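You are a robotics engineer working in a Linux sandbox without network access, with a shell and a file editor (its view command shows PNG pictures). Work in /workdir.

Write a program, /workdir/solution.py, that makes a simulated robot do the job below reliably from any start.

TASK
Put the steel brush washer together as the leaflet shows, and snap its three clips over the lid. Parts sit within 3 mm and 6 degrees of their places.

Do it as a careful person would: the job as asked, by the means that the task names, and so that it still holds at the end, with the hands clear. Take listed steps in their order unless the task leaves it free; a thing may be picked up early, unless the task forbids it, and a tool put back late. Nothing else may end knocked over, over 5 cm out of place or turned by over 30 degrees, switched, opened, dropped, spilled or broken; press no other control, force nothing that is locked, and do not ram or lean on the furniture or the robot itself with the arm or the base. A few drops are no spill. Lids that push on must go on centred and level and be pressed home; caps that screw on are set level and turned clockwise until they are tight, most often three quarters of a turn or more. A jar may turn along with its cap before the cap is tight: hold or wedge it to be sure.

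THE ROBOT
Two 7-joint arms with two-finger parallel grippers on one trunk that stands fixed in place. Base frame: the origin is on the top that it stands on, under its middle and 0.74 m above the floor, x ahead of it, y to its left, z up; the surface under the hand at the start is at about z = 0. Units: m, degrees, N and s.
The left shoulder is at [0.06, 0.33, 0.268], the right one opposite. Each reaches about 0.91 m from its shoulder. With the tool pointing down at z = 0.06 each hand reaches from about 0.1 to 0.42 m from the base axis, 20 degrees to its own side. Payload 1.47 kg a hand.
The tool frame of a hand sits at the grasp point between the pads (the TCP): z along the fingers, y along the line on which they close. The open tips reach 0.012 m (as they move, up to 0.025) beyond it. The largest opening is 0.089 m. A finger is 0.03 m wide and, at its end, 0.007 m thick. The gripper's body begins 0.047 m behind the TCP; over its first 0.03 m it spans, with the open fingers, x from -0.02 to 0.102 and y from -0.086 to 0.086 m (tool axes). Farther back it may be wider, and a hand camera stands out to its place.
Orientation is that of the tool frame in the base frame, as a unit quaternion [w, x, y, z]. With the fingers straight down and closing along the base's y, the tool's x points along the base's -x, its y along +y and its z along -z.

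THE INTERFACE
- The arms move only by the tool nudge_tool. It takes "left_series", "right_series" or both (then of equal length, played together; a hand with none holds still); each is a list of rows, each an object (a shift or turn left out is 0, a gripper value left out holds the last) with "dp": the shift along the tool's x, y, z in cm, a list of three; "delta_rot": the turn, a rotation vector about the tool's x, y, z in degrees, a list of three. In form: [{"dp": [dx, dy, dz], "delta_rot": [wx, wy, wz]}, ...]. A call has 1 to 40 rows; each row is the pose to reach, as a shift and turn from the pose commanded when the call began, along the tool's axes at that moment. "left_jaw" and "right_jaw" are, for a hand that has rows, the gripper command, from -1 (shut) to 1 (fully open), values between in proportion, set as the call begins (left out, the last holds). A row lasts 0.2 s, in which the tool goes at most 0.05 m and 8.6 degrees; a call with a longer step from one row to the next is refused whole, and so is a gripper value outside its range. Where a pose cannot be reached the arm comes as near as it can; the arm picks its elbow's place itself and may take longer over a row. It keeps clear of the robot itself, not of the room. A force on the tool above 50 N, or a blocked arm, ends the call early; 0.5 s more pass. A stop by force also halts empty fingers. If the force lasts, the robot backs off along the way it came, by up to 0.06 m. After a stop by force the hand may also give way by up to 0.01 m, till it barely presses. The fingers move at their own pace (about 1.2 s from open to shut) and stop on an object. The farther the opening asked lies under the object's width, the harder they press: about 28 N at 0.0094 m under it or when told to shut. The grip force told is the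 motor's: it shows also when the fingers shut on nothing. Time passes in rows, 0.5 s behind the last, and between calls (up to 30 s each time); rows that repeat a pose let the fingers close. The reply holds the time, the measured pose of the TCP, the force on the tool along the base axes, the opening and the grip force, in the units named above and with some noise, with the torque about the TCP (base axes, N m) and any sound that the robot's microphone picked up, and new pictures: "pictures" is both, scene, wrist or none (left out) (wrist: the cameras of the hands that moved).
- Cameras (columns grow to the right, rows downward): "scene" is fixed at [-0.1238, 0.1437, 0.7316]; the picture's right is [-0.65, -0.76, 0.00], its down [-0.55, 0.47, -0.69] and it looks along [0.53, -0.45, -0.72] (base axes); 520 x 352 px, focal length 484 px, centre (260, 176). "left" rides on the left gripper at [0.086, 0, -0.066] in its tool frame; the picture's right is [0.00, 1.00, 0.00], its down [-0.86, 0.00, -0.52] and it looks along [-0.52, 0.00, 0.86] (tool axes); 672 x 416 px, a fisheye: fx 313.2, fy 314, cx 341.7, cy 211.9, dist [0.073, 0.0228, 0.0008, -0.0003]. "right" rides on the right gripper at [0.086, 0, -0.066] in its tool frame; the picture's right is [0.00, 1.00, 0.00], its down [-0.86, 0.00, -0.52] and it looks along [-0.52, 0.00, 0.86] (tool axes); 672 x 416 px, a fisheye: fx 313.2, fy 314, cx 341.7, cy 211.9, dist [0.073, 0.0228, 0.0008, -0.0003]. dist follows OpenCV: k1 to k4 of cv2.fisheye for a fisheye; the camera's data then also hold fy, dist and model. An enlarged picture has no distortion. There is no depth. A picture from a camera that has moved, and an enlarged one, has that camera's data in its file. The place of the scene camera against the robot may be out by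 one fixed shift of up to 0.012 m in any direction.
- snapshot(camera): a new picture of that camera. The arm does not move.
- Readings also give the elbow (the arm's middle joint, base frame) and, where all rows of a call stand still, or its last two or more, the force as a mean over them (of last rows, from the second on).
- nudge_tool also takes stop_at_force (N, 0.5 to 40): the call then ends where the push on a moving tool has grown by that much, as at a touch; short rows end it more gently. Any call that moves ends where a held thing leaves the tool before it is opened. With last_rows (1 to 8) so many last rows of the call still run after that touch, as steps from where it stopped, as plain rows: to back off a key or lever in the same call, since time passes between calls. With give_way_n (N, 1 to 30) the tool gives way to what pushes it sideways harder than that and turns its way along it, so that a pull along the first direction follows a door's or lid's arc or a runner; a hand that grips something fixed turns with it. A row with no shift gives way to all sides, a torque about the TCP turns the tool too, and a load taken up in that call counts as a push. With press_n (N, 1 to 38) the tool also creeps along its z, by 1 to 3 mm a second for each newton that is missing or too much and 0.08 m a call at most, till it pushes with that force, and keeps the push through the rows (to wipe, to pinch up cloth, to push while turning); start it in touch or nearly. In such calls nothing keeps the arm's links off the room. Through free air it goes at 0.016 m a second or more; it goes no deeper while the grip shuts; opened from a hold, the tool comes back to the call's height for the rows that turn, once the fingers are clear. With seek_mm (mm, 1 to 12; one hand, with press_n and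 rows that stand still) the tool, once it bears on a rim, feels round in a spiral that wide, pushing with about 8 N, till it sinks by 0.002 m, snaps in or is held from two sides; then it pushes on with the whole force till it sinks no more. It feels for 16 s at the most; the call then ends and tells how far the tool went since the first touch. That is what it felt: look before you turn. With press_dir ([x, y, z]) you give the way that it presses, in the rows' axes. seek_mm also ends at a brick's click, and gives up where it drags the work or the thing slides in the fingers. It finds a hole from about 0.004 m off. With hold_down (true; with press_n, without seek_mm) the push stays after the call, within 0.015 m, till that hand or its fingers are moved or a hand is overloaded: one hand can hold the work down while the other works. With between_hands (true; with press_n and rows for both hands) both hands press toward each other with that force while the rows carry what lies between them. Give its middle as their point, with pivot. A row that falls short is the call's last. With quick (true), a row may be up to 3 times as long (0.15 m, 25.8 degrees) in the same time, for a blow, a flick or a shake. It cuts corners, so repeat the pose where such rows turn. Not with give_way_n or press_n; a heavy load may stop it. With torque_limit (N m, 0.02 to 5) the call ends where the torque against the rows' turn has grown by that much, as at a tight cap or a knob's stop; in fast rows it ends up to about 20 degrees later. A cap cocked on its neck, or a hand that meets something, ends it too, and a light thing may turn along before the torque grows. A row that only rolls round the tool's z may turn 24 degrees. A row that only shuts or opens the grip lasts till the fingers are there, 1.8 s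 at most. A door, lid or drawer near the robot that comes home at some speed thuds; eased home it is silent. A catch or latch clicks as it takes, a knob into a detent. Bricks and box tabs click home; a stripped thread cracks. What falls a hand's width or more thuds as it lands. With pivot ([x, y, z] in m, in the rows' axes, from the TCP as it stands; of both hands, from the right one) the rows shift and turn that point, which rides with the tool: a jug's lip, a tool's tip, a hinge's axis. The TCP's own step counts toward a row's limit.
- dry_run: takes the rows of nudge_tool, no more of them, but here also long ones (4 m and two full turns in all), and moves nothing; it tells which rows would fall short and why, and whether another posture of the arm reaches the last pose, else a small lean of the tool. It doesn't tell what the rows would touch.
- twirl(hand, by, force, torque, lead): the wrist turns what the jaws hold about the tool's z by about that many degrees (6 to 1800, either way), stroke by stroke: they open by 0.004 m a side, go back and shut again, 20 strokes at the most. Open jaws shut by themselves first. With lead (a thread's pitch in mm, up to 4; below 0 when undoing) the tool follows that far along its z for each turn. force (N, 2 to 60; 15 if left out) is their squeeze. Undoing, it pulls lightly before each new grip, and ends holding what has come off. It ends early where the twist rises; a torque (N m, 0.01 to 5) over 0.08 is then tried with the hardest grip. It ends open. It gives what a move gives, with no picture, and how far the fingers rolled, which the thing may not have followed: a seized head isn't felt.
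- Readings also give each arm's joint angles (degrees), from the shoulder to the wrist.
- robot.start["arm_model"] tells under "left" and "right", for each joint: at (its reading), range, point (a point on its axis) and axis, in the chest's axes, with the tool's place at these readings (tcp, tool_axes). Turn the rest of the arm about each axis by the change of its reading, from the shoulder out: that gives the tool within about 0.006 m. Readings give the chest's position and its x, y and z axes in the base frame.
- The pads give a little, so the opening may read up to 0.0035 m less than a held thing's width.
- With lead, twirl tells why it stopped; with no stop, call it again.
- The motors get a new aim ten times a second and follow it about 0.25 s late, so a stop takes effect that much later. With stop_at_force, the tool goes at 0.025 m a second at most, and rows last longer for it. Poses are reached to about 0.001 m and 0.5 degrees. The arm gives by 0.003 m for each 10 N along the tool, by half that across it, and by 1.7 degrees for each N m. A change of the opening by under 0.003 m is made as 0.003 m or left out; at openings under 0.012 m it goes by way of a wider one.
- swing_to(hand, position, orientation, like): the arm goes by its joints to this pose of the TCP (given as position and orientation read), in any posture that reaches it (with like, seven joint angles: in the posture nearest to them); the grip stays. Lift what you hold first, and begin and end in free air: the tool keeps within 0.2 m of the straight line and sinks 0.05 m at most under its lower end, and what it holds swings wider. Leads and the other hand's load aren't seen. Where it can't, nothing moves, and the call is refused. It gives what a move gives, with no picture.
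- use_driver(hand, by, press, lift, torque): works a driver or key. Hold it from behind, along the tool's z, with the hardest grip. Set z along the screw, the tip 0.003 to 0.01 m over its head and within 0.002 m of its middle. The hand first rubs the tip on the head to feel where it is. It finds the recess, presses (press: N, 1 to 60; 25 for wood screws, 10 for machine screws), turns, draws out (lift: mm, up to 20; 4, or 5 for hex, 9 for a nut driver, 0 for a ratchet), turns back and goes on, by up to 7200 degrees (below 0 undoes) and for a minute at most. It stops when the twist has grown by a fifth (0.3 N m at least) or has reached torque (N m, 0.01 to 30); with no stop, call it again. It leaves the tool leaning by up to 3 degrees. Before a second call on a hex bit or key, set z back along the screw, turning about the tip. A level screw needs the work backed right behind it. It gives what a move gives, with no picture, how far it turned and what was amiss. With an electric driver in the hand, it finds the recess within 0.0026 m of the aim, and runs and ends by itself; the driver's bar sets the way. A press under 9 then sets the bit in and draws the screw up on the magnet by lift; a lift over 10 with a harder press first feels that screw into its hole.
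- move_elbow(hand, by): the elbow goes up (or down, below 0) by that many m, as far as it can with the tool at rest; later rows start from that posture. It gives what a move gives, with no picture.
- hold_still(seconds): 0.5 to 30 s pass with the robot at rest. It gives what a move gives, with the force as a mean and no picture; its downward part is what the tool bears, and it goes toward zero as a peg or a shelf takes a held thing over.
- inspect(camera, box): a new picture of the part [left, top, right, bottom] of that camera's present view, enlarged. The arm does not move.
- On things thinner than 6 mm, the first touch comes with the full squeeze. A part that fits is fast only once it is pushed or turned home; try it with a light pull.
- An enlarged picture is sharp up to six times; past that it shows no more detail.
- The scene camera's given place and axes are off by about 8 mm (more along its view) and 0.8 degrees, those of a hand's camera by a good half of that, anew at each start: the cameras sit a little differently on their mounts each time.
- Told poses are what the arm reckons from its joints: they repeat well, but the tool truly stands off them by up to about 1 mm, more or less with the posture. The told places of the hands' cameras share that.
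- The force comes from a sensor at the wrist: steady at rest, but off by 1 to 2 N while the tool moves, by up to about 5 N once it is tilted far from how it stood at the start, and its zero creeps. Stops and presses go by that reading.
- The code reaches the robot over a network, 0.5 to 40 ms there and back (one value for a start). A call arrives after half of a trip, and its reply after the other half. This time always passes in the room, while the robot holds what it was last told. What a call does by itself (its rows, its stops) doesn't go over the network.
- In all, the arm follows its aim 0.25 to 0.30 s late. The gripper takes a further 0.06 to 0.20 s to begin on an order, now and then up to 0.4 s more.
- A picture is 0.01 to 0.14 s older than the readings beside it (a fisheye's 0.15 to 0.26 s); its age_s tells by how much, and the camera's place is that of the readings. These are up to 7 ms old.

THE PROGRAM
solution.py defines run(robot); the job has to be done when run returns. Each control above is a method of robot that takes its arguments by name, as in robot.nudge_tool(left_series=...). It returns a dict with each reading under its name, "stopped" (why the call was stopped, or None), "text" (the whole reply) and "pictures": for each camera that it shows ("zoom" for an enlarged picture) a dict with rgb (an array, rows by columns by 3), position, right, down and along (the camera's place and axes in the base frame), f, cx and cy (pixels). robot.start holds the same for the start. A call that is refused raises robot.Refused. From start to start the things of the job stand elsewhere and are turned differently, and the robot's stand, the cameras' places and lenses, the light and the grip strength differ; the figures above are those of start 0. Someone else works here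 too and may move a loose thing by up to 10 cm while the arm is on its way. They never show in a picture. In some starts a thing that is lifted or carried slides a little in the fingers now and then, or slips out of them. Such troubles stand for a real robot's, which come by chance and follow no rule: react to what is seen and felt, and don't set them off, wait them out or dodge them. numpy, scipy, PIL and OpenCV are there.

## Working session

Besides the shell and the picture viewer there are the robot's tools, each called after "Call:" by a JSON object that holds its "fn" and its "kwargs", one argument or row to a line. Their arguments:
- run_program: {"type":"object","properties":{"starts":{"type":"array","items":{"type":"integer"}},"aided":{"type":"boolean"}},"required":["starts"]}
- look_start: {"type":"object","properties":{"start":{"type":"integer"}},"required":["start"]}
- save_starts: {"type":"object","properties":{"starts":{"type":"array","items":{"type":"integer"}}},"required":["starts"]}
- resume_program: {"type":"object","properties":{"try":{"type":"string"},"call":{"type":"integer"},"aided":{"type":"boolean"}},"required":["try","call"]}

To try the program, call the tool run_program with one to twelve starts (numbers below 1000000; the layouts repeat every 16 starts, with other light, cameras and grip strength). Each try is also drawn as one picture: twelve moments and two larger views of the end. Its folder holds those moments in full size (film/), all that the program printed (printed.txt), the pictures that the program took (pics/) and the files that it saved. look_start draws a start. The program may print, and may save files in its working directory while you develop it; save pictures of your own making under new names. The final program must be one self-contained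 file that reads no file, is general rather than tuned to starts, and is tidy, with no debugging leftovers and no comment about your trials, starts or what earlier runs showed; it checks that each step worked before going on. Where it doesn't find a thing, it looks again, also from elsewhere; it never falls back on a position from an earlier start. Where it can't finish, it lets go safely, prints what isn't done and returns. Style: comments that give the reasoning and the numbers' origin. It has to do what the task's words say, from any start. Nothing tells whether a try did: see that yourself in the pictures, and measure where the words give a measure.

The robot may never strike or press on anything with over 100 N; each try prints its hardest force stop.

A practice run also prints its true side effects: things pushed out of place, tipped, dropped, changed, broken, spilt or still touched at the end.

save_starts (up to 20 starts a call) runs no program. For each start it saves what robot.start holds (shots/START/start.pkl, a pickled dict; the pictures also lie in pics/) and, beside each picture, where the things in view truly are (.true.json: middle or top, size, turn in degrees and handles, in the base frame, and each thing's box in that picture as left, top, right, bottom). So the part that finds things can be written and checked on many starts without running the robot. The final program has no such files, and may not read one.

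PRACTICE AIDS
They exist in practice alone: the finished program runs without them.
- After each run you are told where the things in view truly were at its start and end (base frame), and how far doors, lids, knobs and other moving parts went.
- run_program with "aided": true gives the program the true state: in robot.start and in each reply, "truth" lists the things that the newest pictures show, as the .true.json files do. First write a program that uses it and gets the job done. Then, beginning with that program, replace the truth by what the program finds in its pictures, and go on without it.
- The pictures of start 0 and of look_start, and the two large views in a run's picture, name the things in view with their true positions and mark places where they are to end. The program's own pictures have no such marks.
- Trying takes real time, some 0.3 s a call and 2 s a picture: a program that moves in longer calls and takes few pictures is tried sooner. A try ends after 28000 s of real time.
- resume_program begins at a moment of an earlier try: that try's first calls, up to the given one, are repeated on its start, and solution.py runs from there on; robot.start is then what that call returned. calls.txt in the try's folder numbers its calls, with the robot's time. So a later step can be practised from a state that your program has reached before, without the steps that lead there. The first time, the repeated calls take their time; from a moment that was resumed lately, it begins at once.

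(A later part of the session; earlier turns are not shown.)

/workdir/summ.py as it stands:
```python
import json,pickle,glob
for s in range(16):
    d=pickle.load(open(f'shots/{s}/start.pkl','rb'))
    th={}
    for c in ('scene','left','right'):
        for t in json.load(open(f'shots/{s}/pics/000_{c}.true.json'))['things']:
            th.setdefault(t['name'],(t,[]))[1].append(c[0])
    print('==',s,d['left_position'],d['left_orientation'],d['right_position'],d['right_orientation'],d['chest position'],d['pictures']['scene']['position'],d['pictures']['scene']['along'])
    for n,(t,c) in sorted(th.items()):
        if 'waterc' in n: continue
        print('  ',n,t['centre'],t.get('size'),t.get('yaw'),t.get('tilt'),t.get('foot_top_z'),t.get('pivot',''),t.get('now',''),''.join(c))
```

View /workdir/pics/a.png

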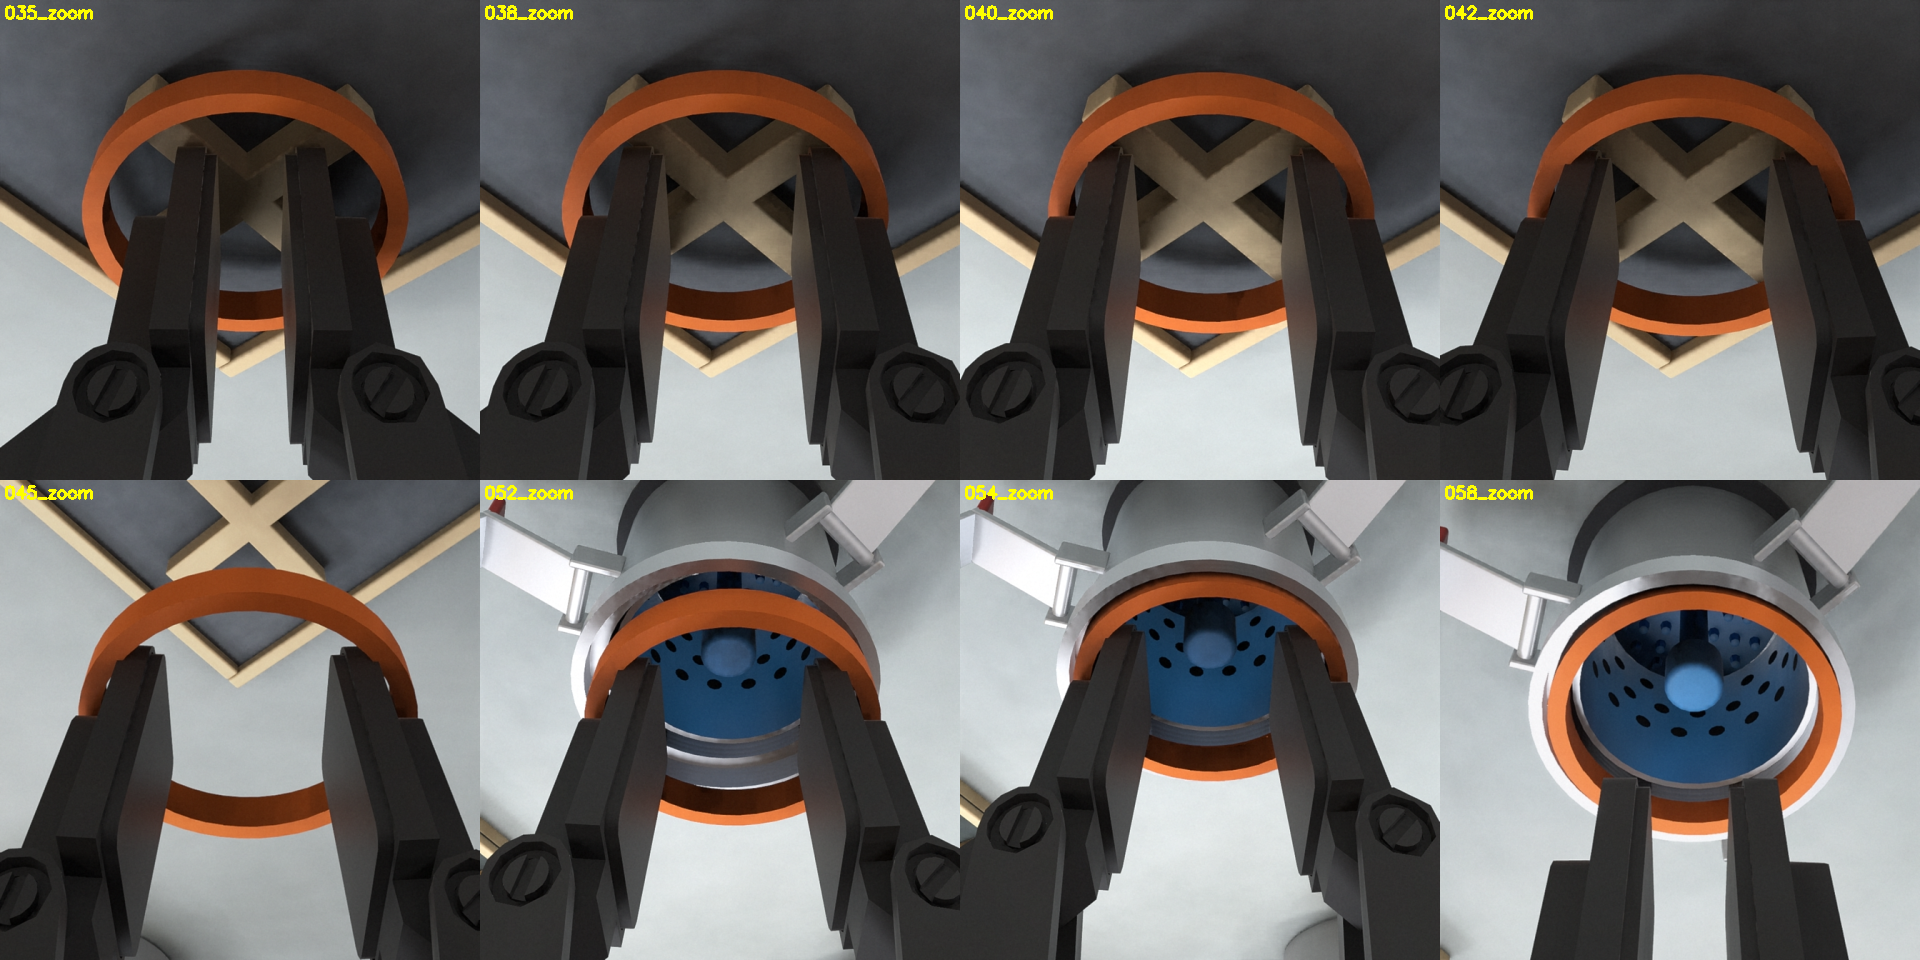

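```bash
cd /workdir && ls && cat lib0.py && cat kin.py && cat mk.sh
```

```text
e1.py
e2.py
e3.py
e4.py
e5.py
e6.py
e7.py
e8.py
k0.py
kin.py
last.sh
lib0.py
m1.py
m2.py
m3.py
m4.py
m5.py
meas.py
mk.sh
mont.py
ov.py
pics
runs
shots
solution.py
start0
summ.py
tile.py
import numpy as np, cv2, json, pickle
from scipy.spatial.transform import Rotation as Rot
def quat2R(q): return Rot.from_quat([q[1],q[2],q[3],q[0]]).as_matrix()
def R2quat(R):
    q=Rot.from_matrix(R).as_quat(); return [float(q[3]),float(q[0]),float(q[1]),float(q[2])]
DOWN=np.diag([-1.,1,-1])
def Rz(d): return Rot.from_euler('z',d,degrees=True).as_matrix()
def Ry(d): return Rot.from_euler('y',d,degrees=True).as_matrix()
def Rx(d): return Rot.from_euler('x',d,degrees=True).as_matrix()
class Arm:
    def __init__(s,robot,side):
        s.r=robot;s.side=side;s.last=robot.start
        s.p=np.array(robot.start[side+'_position']);s.R=quat2R(robot.start[side+'_orientation'])
    def rows(s,path,step=0.04,astep=8):
        rows=[];p0,R0=s.p,s.R
        for p,R in path:
            p=np.array(p,float)
            rv=Rot.from_matrix(R0.T@R).as_rotvec()
            n=max(1,int(np.ceil(max(np.linalg.norm(p-p0)/step,np.degrees(np.linalg.norm(rv))/astep))))
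            for i in range(1,n+1):
                rows.append((p0+(p-p0)*i/n,R0@Rot.from_rotvec(rv*i/n).as_matrix()))
            p0,R0=p,R
        return rows
    def fmt(s,rows):
        return [{'dp':(s.R.T@(p-s.p)*100).tolist(),'delta_rot':Rot.from_matrix(s.R.T@R).as_rotvec(degrees=True).tolist()} for p,R in rows]
    def go(s,p=None,R=None,jaw=None,step=0.04,hold=0,path=None,**kw):
        if path is None: path=[(s.p if p is None else p,s.R if R is None else R)]
        rows=s.rows(path,step); rows+= [rows[-1]]*hold
        while rows:
            ch,rows=rows[:40],rows[40:]
            a={s.side+'_series':s.fmt(ch)}
            if jaw is not None: a[s.side+'_jaw']=jaw
            o=s.r.nudge_tool(**a,**kw); s.last=o
            if o['stopped'] or kw.get('press_n') or kw.get('give_way_n'):
                s.p=np.array(o[s.side+'_position']);s.R=quat2R(o[s.side+'_orientation']); print('STOP',str(o['stopped'])[:110]); break
            s.p,s.R=ch[-1]
        return o
    def show(s,tag=''):
        o=s.last;k=s.side
        print(tag,o['clock'],o[k+'_position'],'F',o[k+'_contact_force'],'w',o[k+'_grip_width'],o[k+'_gripper_force'],[int(a) for a in o[k+'_joint angles']]);snd(o)
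def truth(o):
    t=o['truth']
    return {x['name']:x for x in (t['things'] if isinstance(t,dict) else t)}
CAM_T=np.array([0.086,0,-0.066])
def project(c,P):
    d=np.atleast_2d(P)-np.array(c['position'])
    x,y,z=d@np.array(c['right']),d@np.array(c['down']),d@np.array(c['along'])
    if 'dist' in c:
        r=np.hypot(x,y)+1e-12;t=np.arctan2(r,z);k=c['dist']
        s=t*(1+k[0]*t**2+k[1]*t**4+k[2]*t**6+k[3]*t**8)/r
        return np.stack([c['cx']+c['f']*x*s,c['cy']+c['fy']*y*s],-1)
    return np.stack([c['cx']+c['f']*x/z,c['cy']+c.get('fy',c['f'])*y/z],-1)
def camnow(robot,o,side):
    s=robot.start;c=dict(s['pictures'][side]) if side in s.get('pictures',{}) else None
    if c is None:
        c=dict(robot.snapshot(camera=side)['pictures'][side]); return c
    R0=quat2R(s[side+'_orientation']);R1=quat2R(o[side+'_orientation']);D=R1@R0.T
    c['position']=np.array(o[side+'_position'])+D@(c['position']-np.array(s[side+'_position']))
    for k in('right','down','along'):c[k]=D@c[k]
    return c
def zoom(robot,o,side,P,rad):
    c=camnow(robot,o,side);P=np.array(P)
    uv=project(c,P)[0];h=c['f']*rad/np.linalg.norm(P-c['position'])
    b=[max(0,int(uv[0]-h)),max(0,int(uv[1]-h)),min(672,int(uv[0]+h)),min(416,int(uv[1]+h))]
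    try: return robot.inspect(camera=side,box=b)
    except robot.Refused as e: print('zoom refused',b,e)
def tip(w): return np.sqrt(.055**2-(w/2-.0089)**2)-.030
def jaw(w): return float(np.clip(w/.0888*2-1,-1,1))
def tr(o,*names):
    t=truth(o)
    for n in t:
        if any(k in n for k in names): print('   ',n,t[n]['centre'],t[n].get('yaw',''),t[n].get('tilt',''),t[n].get('foot_top_z',''),t[n].get('now',''))
def snd(o):
    for l in o['text'].split('\n'):
        if not l.startswith(('left','right','chest','clock','stopped')): print('   TXT',l[:200])
import numpy as np
from scipy.spatial.transform import Rotation as Rot
SH={'left':np.array([.06,.33,.268]),'right':np.array([.06,-.33,.268])}
SIGN={'left':np.array([-1,1,-1,1,-1,1,-1.]),'right':np.ones(7)}
PT=np.array([[0,0,0],[0,0,0],[0,0,.293],[.0525,0,.293],[-.025,0,.6355],[-.025,0,.6355],[-.101,0,.7325]])
TCP0=np.array([-.101,0,.8823]);T0=np.diag([-1.,-1,1])
LO=np.array([-175,-116,-175,-3,-175,-95,-175.]);HI=np.array([175,118,175,181,175,178,175.])
def rot(ax,a):
    a=np.asarray(a,float);c,s=np.cos(a),np.sin(a);R=np.zeros(a.shape+(3,3));i,j={'z':(0,1),'y':(2,0),'x':(1,2)}[ax]
    R[...,i,i]=c;R[...,j,j]=c;R[...,i,j]=-s;R[...,j,i]=s;R[...,3-i-j,3-i-j]=1;return R
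def frames(side,q):
    q=np.radians(np.atleast_2d(q)*SIGN[side]);R=np.tile(np.eye(3),(len(q),1,1));t=np.tile(SH[side],(len(q),1));out=[(R,t)]
    for k,ax in enumerate('zyzyzyz'):
        r=rot(ax,q[:,k]);t=t+(R@(PT[k]-r@PT[k])[...,None])[...,0];R=R@r;out.append((R,t))
    return out
def fk(side,q):
    R,t=frames(side,q)[7];return t+R@TCP0,R@T0
def unit(v):return v/np.linalg.norm(v,axis=-1,keepdims=True)
def triad(a,b):
    a=unit(a);n=unit(np.cross(a,b));return np.stack([a,n,np.cross(a,n)],-1)
def ik(side,p,R,step=3):
    q7=np.radians(np.arange(-180,180,step));M6=R@T0.T@rot('z',-q7)
    v=p-M6@(TCP0-PT[5])-SH[side];d=np.linalg.norm(v,axis=1);a6=M6[:,:,1]
    u=PT[3];f=PT[4]-PT[3];nu,nf=np.linalg.norm(u),np.linalg.norm(f)
    with np.errstate(invalid='ignore'):
        q4=np.arctan2(u[0],u[2])-np.arctan2(f[0],f[2])+np.arccos((d*d-nu*nu-nf*nf)/(2*nu*nf))
        R4=rot('y',q4);w=u+R4@f;g=R4[:,:,2]
        vp=v-a6*(v*a6).sum(1)[:,None];al=np.arccos((g*w).sum(1)/np.linalg.norm(vp,axis=1));vp=unit(vp)
        out=[]
        for s in(1,-1):
            a5=np.cos(al)[:,None]*vp+s*np.sin(al)[:,None]*np.cross(a6,vp)
            M3=triad(v,a5)@triad(w,g).transpose(0,2,1);Wr=(M3@R4).transpose(0,2,1)@M6
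            q5=np.arctan2(-Wr[:,0,1],Wr[:,1,1]);q6=np.arctan2(-Wr[:,2,0],Wr[:,2,2])
            for e in(1,-1):
                out.append(np.stack([np.arctan2(e*M3[:,1,2],e*M3[:,0,2]),e*np.arccos(M3[:,2,2]),np.arctan2(e*M3[:,2,1],-e*M3[:,2,0]),q4,q5,q6,q7],1))
        q=np.degrees(np.concatenate(out))*SIGN[side]
        return q[((q>=LO)&(q<=HI)).all(1)]
CAPS=[(0,(0,0,-.25),(0,0,0),.055),
(2,(0,.07,-.01),(0,.07,.10),.05),(2,(0,.03,.13),(0,0,.21),.045),(3,(0,0,.25),(.0525,0,.293),.05),
(4,(.0525,-.06,.293),(-.025,-.055,.365),.048),(4,(-.025,0,.38),(-.025,0,.5),.043),
(5,(-.025,-.02,.55),(-.025,-.04,.6355),.04),(6,(-.025,.01,.6355),(-.101,0,.6355),.043),(6,(-.101,0,.68),(-.101,0,.73),.045)]
def balls(side,q):
    F=frames(side,q);P=[];r=[];L=[]
    for k,a,b,rad in CAPS:
        a,b=np.array(a),np.array(b)
        for s in np.linspace(0,1,int(np.linalg.norm(a-b)/.045)+2):
            P.append(F[k][1]+F[k][0]@(a+(b-a)*s));r.append(rad);L.append(k)
    return np.stack(P,1),np.array(r),np.array(L)
def best(side,p,R,wall,q0=None):
    Q=ik(side,np.array(p),R);P,r,L=balls(side,Q)
    cl=(P[...,1]-r-wall).min(1)
    A,B=L<=2,L>=5
    sc=(np.linalg.norm(P[:,A,None]-P[:,None,B],axis=-1)-r[A,None]-r[B]).min((1,2))
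    lim=np.minimum(Q-LO,HI-Q).min(1)
    el=P[:,L==4,2].min(1)
    cost=np.maximum(.05-cl,0)*100+np.maximum(.04-sc,0)*100+np.maximum(12-lim,0)*.2-el*5+abs(Q[:,2])*.005
    if q0 is not None: cost+=abs(Q-q0).sum(1)*.002
    k=cost.argmin();print('best',Q[k].round(),cl[k].round(3),sc[k].round(3));return Q[k]
def swing(A,p,R,wall=-.5):
    q=best(A.side,p,R,wall,np.array(A.last[A.side+'_joint angles']))
    o=A.r.swing_to(hand=A.side,position=[float(a) for a in p],orientation=R2quat(R),like=q.tolist());A.last=o;A.p=np.array(p,float);A.R=R;A.show('swung');return o
def trim(A,p):
    for i in range(2):
        e=np.array(p)-A.last[A.side+'_position']
        if np.linalg.norm(e)>.0003: A.go(A.p+e,hold=1)
    return A.last
#!/bin/bash
cat lib0.py kin.py "$1" > solution.py
```

```bash
cd /workdir && cat e8.py && ls runs && cat runs/010_start2/printed.txt | tail -40 && tail -20 runs/010_start2/calls.txt && cat tile.py && cat last.sh
```

```text
EZ=np.array([0,0,1.])
def lifter(pot,az,s,flip,w=.045,g=25,psi=45,D=.014):
    a,g,psi=np.radians([az,g,psi]);er=np.array([np.cos(a),np.sin(a),0]);et=s*np.cross(EZ,er)
    nh=et*np.cos(psi)+er*np.sin(psi);n=nh*np.cos(g)+EZ*np.sin(g);z=nh*np.sin(g)-EZ*np.cos(g);y=flip*n
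    R=np.stack([np.cross(y,z),y,z],1);al=er*np.cos(psi)-et*np.sin(psi)
    def at(r,h,back=0): return np.array([*pot,0])+er*r+EZ*h-et*(.0075+back)+al*.015+n*w/2-z*(tip(w)-D)
    return R,at
def run(robot):
    A=Arm(robot,'right');A.show()
    pot=np.array([0.2915,-0.059]);R=A.R
    A.go(jaw=jaw(.05),hold=5)
    A.go([*pot,.093]);trim(A,[*pot,.093])
    o=A.go(press_n=25,hold=12,pictures='wrist');A.show('press');tr(o,'ring')
    o=A.go([*pot,.14],R,pictures='wrist');A.show('up');tr(o,'ring')
    b=np.array([0.395,-0.183]);R=Rz(90)@DOWN
    swing(A,[*b,0.12],R);A.go([*b,.037]);trim(A,[*b,.037])
    o=A.go(jaw=-1,hold=6,pictures='wrist');A.show('grip');tr(o,'lid')
    o=A.go([*b,.12],pictures='wrist',hold=4);A.show('lift');tr(o,'lid')
    A.go([*pot,.12]);A.go([*pot,.108]);trim(A,[*pot,.108]);o=A.go(pictures='wrist');tr(o,'lid')
    zoom(robot,o,'right',[*pot,0.07],0.05)
    o=A.go(A.p-[0,0,0.02],stop_at_force=4,pictures='wrist');A.show('in');tr(o,'lid','ring')
    o=A.go(press_n=30,hold=12,pictures='wrist');A.show('press');tr(o,'lid','ring')
    o=A.go(A.p+[0,0,0.001],jaw=jaw(.045),hold=6);A.show()
    o=A.go([*pot,.16],R,pictures='wrist');A.show('up');tr(o,'ring','lid','steel')
    R,at=lifter(pot,163.9,1,1)
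    print(R.round(2))
    swing(A,at(.052,.11,.012),R)
    A.go(at(.052,.032,.012));trim(A,at(.052,.032,.012));o=A.go(pictures='both');A.show('beside');tr(o,'second')
    o=A.go(at(.052,.032),step=.005,pictures='wrist');A.show('under');tr(o,'second','steel')
    for r,h in((.055,.04),(.057,.049),(.053,.057),(.049,.061),(.046,.063),(.044,.064)):
        o=A.go(at(r,h),step=.004,pictures='both',hold=3);A.show('lift');tr(o,'second','steel')
    o=A.go(at(.05,.064,.012),step=.005,hold=8,pictures='both');A.show('off');tr(o,'second','steel')
002_start0
003_start0
004_start0
005_start2
006_start2
007_start7
008_start7
009_start2
010_start2
best [  58.   21.  -42.  116. -162.  -50.  -84.] 0.115 0.235
swung 81.8 [0.3952, -0.1836, 0.1198] F [-0.1, -0.2, -0.1] w 0.05 0.2 [58, 21, -43, 115, -161, -50, -84]
grip 87.7 [0.3953, -0.1829, 0.0375] F [0.1, -0.2, 0.1] w 0.0216 27.9 [51, 29, -36, 118, -153, -40, -92]
    brush washer lid [0.394, -0.183, 0.015] -161.0 0 [0.0, 0.03] 
lift 89.7 [0.3951, -0.1831, 0.1201] F [0.1, -0.1, -0.6] w 0.0216 28.2 [58, 20, -42, 115, -162, -50, -84]
    brush washer lid [0.394, -0.183, 0.098] -161.0 0 [0.083, 0.113] 
    brush washer lid [0.291, -0.06, 0.086] -161.0 0 [0.071, 0.101] 
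STOP stopped in row 1 (right hand): the force on the tool changed by as much as was asked; the commanded pose now l
in 94.4 [0.2916, -0.0586, 0.0973] F [-0.3, -0.3, 0.3] w 0.0216 28.0 [79, 20, -37, 118, -163, -46, -57]
    orange sealing ring [0.291, -0.059, 0.064] -78.0 0 [0.06, 0.067] 
    brush washer lid [0.291, -0.059, 0.075] -161.0 0 [0.06, 0.09] 
STOP None
press 97.6 [0.2923, -0.0582, 0.0959] F [-4.0, -4.4, 28.8] w 0.0216 27.7 [79, 20, -36, 118, -162, -46, -58]
    orange sealing ring [0.291, -0.059, 0.063] -78.0 0 [0.06, 0.067] 
    brush washer lid [0.291, -0.059, 0.075] -161.0 0 [0.06, 0.09] 
 100.1 [0.2925, -0.0583, 0.0887] F [0.6, 1.3, 8.9] w 0.0513 0.6 [78, 21, -36, 119, -162, -44, -58]
up 101.1 [0.2905, -0.0594, 0.1478] F [-0.1, 0.0, -0.1] w 0.0435 0.1 [82, 15, -38, 115, -168, -52, -52]
    steel brush washer [0.294, -0.056, 0.033] 134.0 0 [0.0, 0.066] 
    orange sealing ring [0.291, -0.059, 0.064] -78.0 0 [0.06, 0.067] 
    brush washer lid [0.291, -0.059, 0.075] -161.0 0 [0.06, 0.09] 
[[ 0.48 -0.79 -0.37]
 [-0.88 -0.44 -0.2 ]
 [ 0.    0.42 -0.91]]
best [  66.   33.  -17.   99. -162.  -74.  -78.] 0.115 0.249
Traceback (most recent call last):
  File "solution.py", line 168, in run
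    swing(A,at(.052,.11,.012),R)
    ~~~~~^^^^^^^^^^^^^^^^^^^^^^^
  File "solution.py", line 136, in swing
    o=A.r.swing_to(hand=A.side,position=[float(a) for a in p],orientation=R2quat(R),like=q.tolist());A.last=o;A.p=np.array(p,float);A.R=R;A.show('swung');return o
Refused: it found no way there; nothing moved
44 72.0 s nudge_tool
45 74.4 s nudge_tool
46 75.3 s nudge_tool
47 76.3 s nudge_tool
48 79.5 s nudge_tool
49 80.3 s nudge_tool
50 81.8 s swing_to
51 83.0 s nudge_tool
52 84.0 s nudge_tool
53 85.0 s nudge_tool
54 87.7 s nudge_tool
55 89.7 s nudge_tool
56 91.3 s nudge_tool
57 92.2 s nudge_tool
58 93.0 s nudge_tool
59 93.0 s inspect
60 94.4 s nudge_tool
61 97.6 s nudge_tool
62 100.1 s nudge_tool
63 101.1 s nudge_tool
import cv2,numpy as np,sys
def tile(ims,cols,size=None,labels=None):
    out=[]
    H=max(i.shape[0] for i in ims);W=max(i.shape[1] for i in ims)
    for k,i in enumerate(ims):
        c=np.zeros((H,W,3),np.uint8);c[:i.shape[0],:i.shape[1]]=i
        if size: c=cv2.resize(c,(size,int(H*size/W)),interpolation=cv2.INTER_AREA)
        if labels: cv2.putText(c,str(labels[k]),(4,18),0,0.55,(0,255,255),2)
        out.append(c)
    while len(out)%cols: out.append(out[0]*0)
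    return np.vstack([np.hstack(out[r:r+cols]) for r in range(0,len(out),cols)])
if __name__=='__main__':
    # tile.py out cols size files...
    fs=sys.argv[4:]
    cv2.imwrite(sys.argv[1],tile([cv2.imread(f) for f in fs],int(sys.argv[2]),int(sys.argv[3]) or None,[f.split('/')[-1][:-4] for f in fs]))
#!/bin/bash
d=$(ls -d runs/* | tail -1); echo $d; cut -c1-${1:-220} $d/printed.txt; ls $d/pics/*.png | xargs -n1 basename | tr '\n' ' '
```

View /workdir/runs/010_start2/film.png

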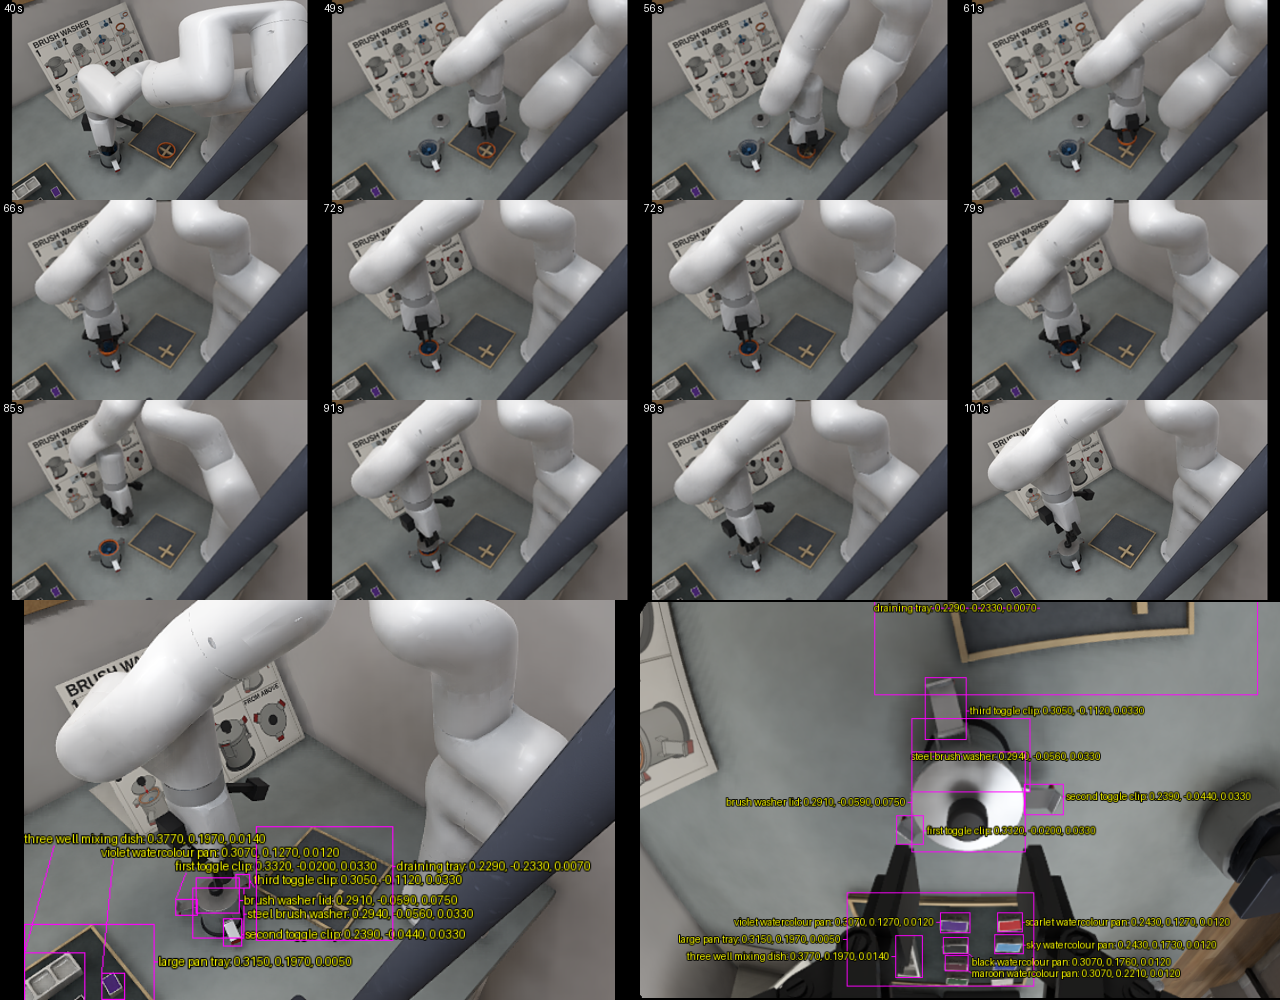

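```bash
cd /workdir && ls runs/010_start2 runs/010_start2/film && python3 summ.py | head -80
```

```text
runs/010_start2:
calls.txt
film
film.png
pics
printed.txt
solution.py

runs/010_start2/film:
00_40s.png
01_49s.png
02_56s.png
03_61s.png
04_66s.png
05_72s.png
06_72s.png
07_79s.png
08_85s.png
09_91s.png
10_98s.png
11_101s.png
== 0 [0.4554, -0.0829, 0.306] [0.0, 0.0, 1.0, 0.0] [0.2679, -0.3772, 0.3403] [0.0, 0.0, 1.0, 0.0] [-0.0001, 0.0001, 0.268] [-0.1238  0.1437  0.7316] [ 0.5259 -0.4462 -0.7241]
   blue scrubber [0.228, -0.121, 0.023] [0.045, 0.045, 0.045] -69.0 0 [0.0, 0.045]   slr
   brush washer leaflet [0.553, -0.275, 0.133] [0.42, 0.193, 0.265] -85.0 0 [0.0, 0.265]   slr
   brush washer lid [0.175, -0.454, 0.015] [0.066, 0.066, 0.03] 150.0 0 [0.0, 0.03]   slr
   draining tray [0.252, -0.299, 0.007] [0.17, 0.17, 0.014] -85.0 0 [0.0, 0.014]   slr
   first toggle clip [0.374, -0.074, 0.033] None None None None [0.367, -0.091, 0.042] 115.0 slr
   large pan tray [0.265, 0.147, 0.005] [0.2, 0.22, 0.01] -90.0 0 [0.0, 0.01]   slr
   orange sealing ring [0.208, -0.263, 0.018] [0.06, 0.06, 0.007] -85.0 0 [0.014, 0.021]   slr
   second toggle clip [0.298, -0.132, 0.033] None None None None [0.315, -0.13, 0.042] 115.0 slr
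   sieve basket [0.366, -0.306, 0.025] [0.052, 0.052, 0.05] -175.0 0 [0.0, 0.05]   slr
   steel brush washer [0.353, -0.122, 0.033] [0.08, 0.074, 0.066] 157.0 0 [0.0, 0.066]   slr
   third toggle clip [0.385, -0.169, 0.033] None None None None [0.375, -0.155, 0.042] 115.0 slr
   three well mixing dish [0.327, 0.147, 0.014] [0.1, 0.04, 0.016] -90.0 0 [0.006, 0.022]   slr
== 1 [0.3876, -0.055, 0.3269] [0.0, -0.001, 1.0, 0.0] [0.4446, -0.4933, 0.3525] [0.0, -0.001, 1.0, 0.0] [0.0001, -0.0, 0.268] [-0.0192  0.0893  0.795 ] [ 0.4723 -0.4993 -0.7264]
   blue scrubber [0.465, -0.494, 0.023] [0.045, 0.045, 0.045] 107.0 0 [0.0, 0.045]   slr
   brush washer leaflet [0.614, -0.365, 0.133] [0.42, 0.193, 0.265] -90.0 0 [0.0, 0.265]   slr
   brush washer lid [0.311, -0.509, 0.016] [0.066, 0.066, 0.03] 41.0 3 [-0.001, 0.034]   slr
   draining tray [0.331, -0.393, 0.007] [0.17, 0.17, 0.014] -90.0 0 [0.0, 0.014]   slr
   large pan tray [0.315, 0.097, 0.005] [0.2, 0.22, 0.01] -90.0 0 [0.0, 0.01]   slr
   orange sealing ring [0.291, -0.353, 0.018] [0.06, 0.06, 0.007] -90.0 0 [0.014, 0.021]   slr
   second toggle clip [0.338, -0.201, 0.033] None None None None [0.326, -0.214, 0.042] 115.0 slr
   sieve basket [0.426, -0.188, 0.025] [0.052, 0.052, 0.05] -42.0 0 [0.0, 0.05]   slr
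   steel brush washer [0.302, -0.245, 0.033] [0.08, 0.074, 0.066] 18.0 0 [0.0, 0.066]   slr
   third toggle clip [0.247, -0.23, 0.033] None None None None [0.264, -0.234, 0.042] 115.0 slr
   three well mixing dish [0.377, 0.097, 0.014] [0.1, 0.04, 0.016] -90.0 0 [0.006, 0.022]   slr
== 2 [0.4589, -0.0571, 0.2331] [0.0, 0.0, 1.0, 0.0] [0.2805, -0.3691, 0.2653] [0.002, -0.001, 1.0, -0.001] [0.0, -0.0001, 0.268] [-0.1789  0.1929  0.7813] [ 0.5037 -0.4974 -0.7063]
   blue scrubber [0.301, -0.386, 0.023] [0.045, 0.045, 0.045] -131.0 0 [0.0, 0.045]   slr
   brush washer leaflet [0.626, -0.266, 0.133] [0.42, 0.193, 0.265] -89.0 0 [0.0, 0.265]   slr
   brush washer lid [0.395, -0.183, 0.015] [0.066, 0.066, 0.03] -161.0 0 [0.0, 0.03]   slr
   draining tray [0.229, -0.233, 0.007] [0.17, 0.17, 0.014] -79.0 0 [0.0, 0.014]   slr
   first toggle clip [0.332, -0.021, 0.033] None None None None [0.319, -0.033, 0.042] 115.0 slr
   large pan tray [0.315, 0.197, 0.005] [0.2, 0.22, 0.01] -90.0 0 [0.0, 0.01]   slr
   orange sealing ring [0.182, -0.202, 0.018] [0.06, 0.06, 0.007] -79.0 0 [0.014, 0.021]   slr
   second toggle clip [0.24, -0.043, 0.033] None None None None [0.257, -0.048, 0.042] 115.0 slr
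   sieve basket [0.409, -0.327, 0.025] [0.052, 0.052, 0.05] 80.0 0 [0.0, 0.05]   slr
   steel brush washer [0.295, -0.057, 0.033] [0.08, 0.074, 0.066] 134.0 0 [0.0, 0.066]   slr
   third toggle clip [0.305, -0.112, 0.033] None None None None [0.301, -0.095, 0.042] 115.0 slr
   three well mixing dish [0.377, 0.197, 0.014] [0.1, 0.04, 0.016] -90.0 0 [0.006, 0.022]   slr
== 3 [0.463, -0.0017, 0.3094] [0.0, -0.001, 1.0, 0.0] [0.3733, -0.5206, 0.2985] [0.001, 0.002, 1.0, -0.001] [-0.0001, -0.0, 0.2681] [-0.042   0.2955  0.734 ] [ 0.3933 -0.6565 -0.6436]
   blue scrubber [0.191, -0.185, 0.023] [0.045, 0.045, 0.045] 136.0 0 [0.0, 0.045]   slr
   brush washer leaflet [0.564, -0.353, 0.133] [0.42, 0.193, 0.265] -90.0 0 [0.0, 0.265]   slr
   brush washer lid [0.165, -0.574, 0.016] [0.066, 0.066, 0.03] -30.0 4 [-0.001, 0.034]   slr
   draining tray [0.284, -0.502, 0.007] [0.17, 0.17, 0.014] -112.0 0 [0.0, 0.014]   slr
   first toggle clip [0.204, -0.279, 0.033] None None None None [0.222, -0.278, 0.042] 115.0 slr
   large pan tray [0.265, 0.047, 0.005] [0.2, 0.22, 0.01] -90.0 0 [0.0, 0.01]   slr
   orange sealing ring [0.262, -0.45, 0.018] [0.06, 0.06, 0.007] -112.0 0 [0.014, 0.021]   slr
   second toggle clip [0.291, -0.32, 0.033] None None None None [0.28, -0.305, 0.042] 115.0 slr
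   sieve basket [0.373, -0.156, 0.025] [0.052, 0.052, 0.05] -29.0 0 [0.0, 0.05]   slr
   steel brush washer [0.256, -0.275, 0.033] [0.08, 0.074, 0.066] -85.0 0 [0.0, 0.066]   slr
   third toggle clip [0.283, -0.225, 0.033] None None None None [0.275, -0.241, 0.042] 115.0 slr
   three well mixing dish [0.327, 0.047, 0.014] [0.1, 0.04, 0.016] -90.0 0 [0.006, 0.022]   slr
== 4 [0.4627, -0.0061, 0.3227] [0.0, 0.0, 1.0, 0.0] [0.2767, -0.3711, 0.3581] [0.002, -0.001, 1.0, 0.0] [0.0, -0.0, 0.2679] [0.0567 0.0128 0.9524] [ 0.3081 -0.2263 -0.924 ]
   blue scrubber [0.441, -0.158, 0.023] [0.045, 0.045, 0.045] -110.0 0 [0.0, 0.045]   slr
   brush washer leaflet [0.602, -0.265, 0.133] [0.42, 0.193, 0.265] -91.0 0 [0.0, 0.265]   slr
   brush washer lid [0.419, -0.436, 0.015] [0.066, 0.066, 0.03] 71.0 0 [0.0, 0.03]   slr
   draining tray [0.335, -0.295, 0.007] [0.17, 0.17, 0.014] -90.0 0 [0.0, 0.014]   slr
   first toggle clip [0.231, -0.113, 0.033] None None None None [0.249, -0.115, 0.042] 115.0 slr
   large pan tray [0.315, 0.197, 0.005] [0.2, 0.22, 0.01] -90.0 0 [0.0, 0.01]   slr
   orange sealing ring [0.295, -0.255, 0.018] [0.06, 0.06, 0.007] -90.0 0 [0.014, 0.021]   slr
   second toggle clip [0.305, -0.173, 0.033] None None None None [0.299, -0.156, 0.042] 115.0 slr
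   sieve basket [0.155, -0.173, 0.025] [0.052, 0.052, 0.05] 18.0 0 [0.0, 0.05]   slr
   steel brush washer [0.283, -0.121, 0.033] [0.08, 0.074, 0.066] -99.0 0 [0.0, 0.066]   slr
   third toggle clip [0.32, -0.078, 0.033] None None None None [0.309, -0.092, 0.042] 115.0 slr
   three well mixing dish [0.377, 0.197, 0.014] [0.1, 0.04, 0.016] -90.0 0 [0.006, 0.022]   slr
== 5 [0.4617, -0.032, 0.3504] [0.0, 0.0, 1.0, 0.0] [0.3143, -0.3403, 0.287] [0.001, -0.001, 1.0, 0.001] [0.0, -0.0002, 0.268] [-0.2217  0.206   0.6826] [ 0.5852 -0.5289 -0.6147]
   blue scrubber [0.419, -0.062, 0.023] [0.045, 0.045, 0.045] 78.0 0 [0.0, 0.045]   slr
   brush washer leaflet [0.606, -0.236, 0.133] [0.42, 0.193, 0.265] -84.0 0 [0.0, 0.265]   slr
   brush washer lid [0.383, -0.434, 0.015] [0.066, 0.066, 0.03] 58.0 0 [0.0, 0.03]   slr
   draining tray [0.335, -0.295, 0.007] [0.17, 0.17, 0.014] -90.0 0 [0.0, 0.014]   slr
   first toggle clip [0.322, -0.008, 0.033] None None None None [0.322, -0.026, 0.042] 115.0 slr
   large pan tray [0.315, 0.197, 0.005] [0.2, 0.22, 0.01] -90.0 0 [0.0, 0.01]   slr
   orange sealing ring [0.295, -0.255, 0.018] [0.06, 0.06, 0.007] -90.0 0 [0.014, 0.021]   slr
   second toggle clip [0.272, -0.089, 0.033] None None None None [0.288, -0.081, 0.042] 115.0 slr
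   sieve basket [0.18, -0.215, 0.025] [0.052, 0.052, 0.05] -37.0 0 [0.0, 0.05]   slr
   steel brush washer [0.321, -0.06, 0.033] [0.08, 0.074, 0.066] 178.0 0 [0.0, 0.066]   slr
   third toggle clip [0.368, -0.092, 0.033] None None None None [0.352, -0.082, 0.042] 115.0 slr
   three well mixing dish [0.377, 0.197, 0.014] [0.1, 0.04, 0.016] -90.0 0 [0.006, 0.022]   slr
== 6 [0.4567, -0.0726, 0.2574] [-0.001, 0.0, 1.0, 0.0] [0.2773, -0.3705, 0.357] [0.0, 0.0, 1.0, 0.001] [-0.0, 0.0, 0.2679] [-0.168   0.1362  0.7712] [ 0.581  -0.34   -0.7395]
   blue scrubber [0.394, -0.276, 0.023] [0.045, 0.045, 0.045] -162.0 0 [0.0, 0.045]   slr
   brush washer leaflet [0.614, -0.201, 0.133] [0.42, 0.193, 0.265] -86.0 0 [0.0, 0.265]   slrTraceback (most recent call last):
  File "/workdir/summ.py", line 8, in <module>
    print('==',s,d['left_position'],d['left_orientation'],d['right_position'],d['right_orientation'],d['chest position'],d['pictures']['scene']['position'],d['pictures']['scene']['along'])
    ~~~~~^^^^^^^^^^^^^^^^^^^^^^^^^^^^^^^^^^^^^^^^^^^^^^^^^^^^^^^^^^^^^^^^^^^^^^^^^^^^^^^^^^^^^^^^^^^^^^^^^^^^^^^^^^^^^^^^^^^^^^^^^^^^^^^^^^^^^^^^^^^^^^^^^^^^^^^^^^^^^^^^^^^^^^^^^^^^^^^^^^^
BrokenPipeError: [Errno 32] Broken pipe
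```

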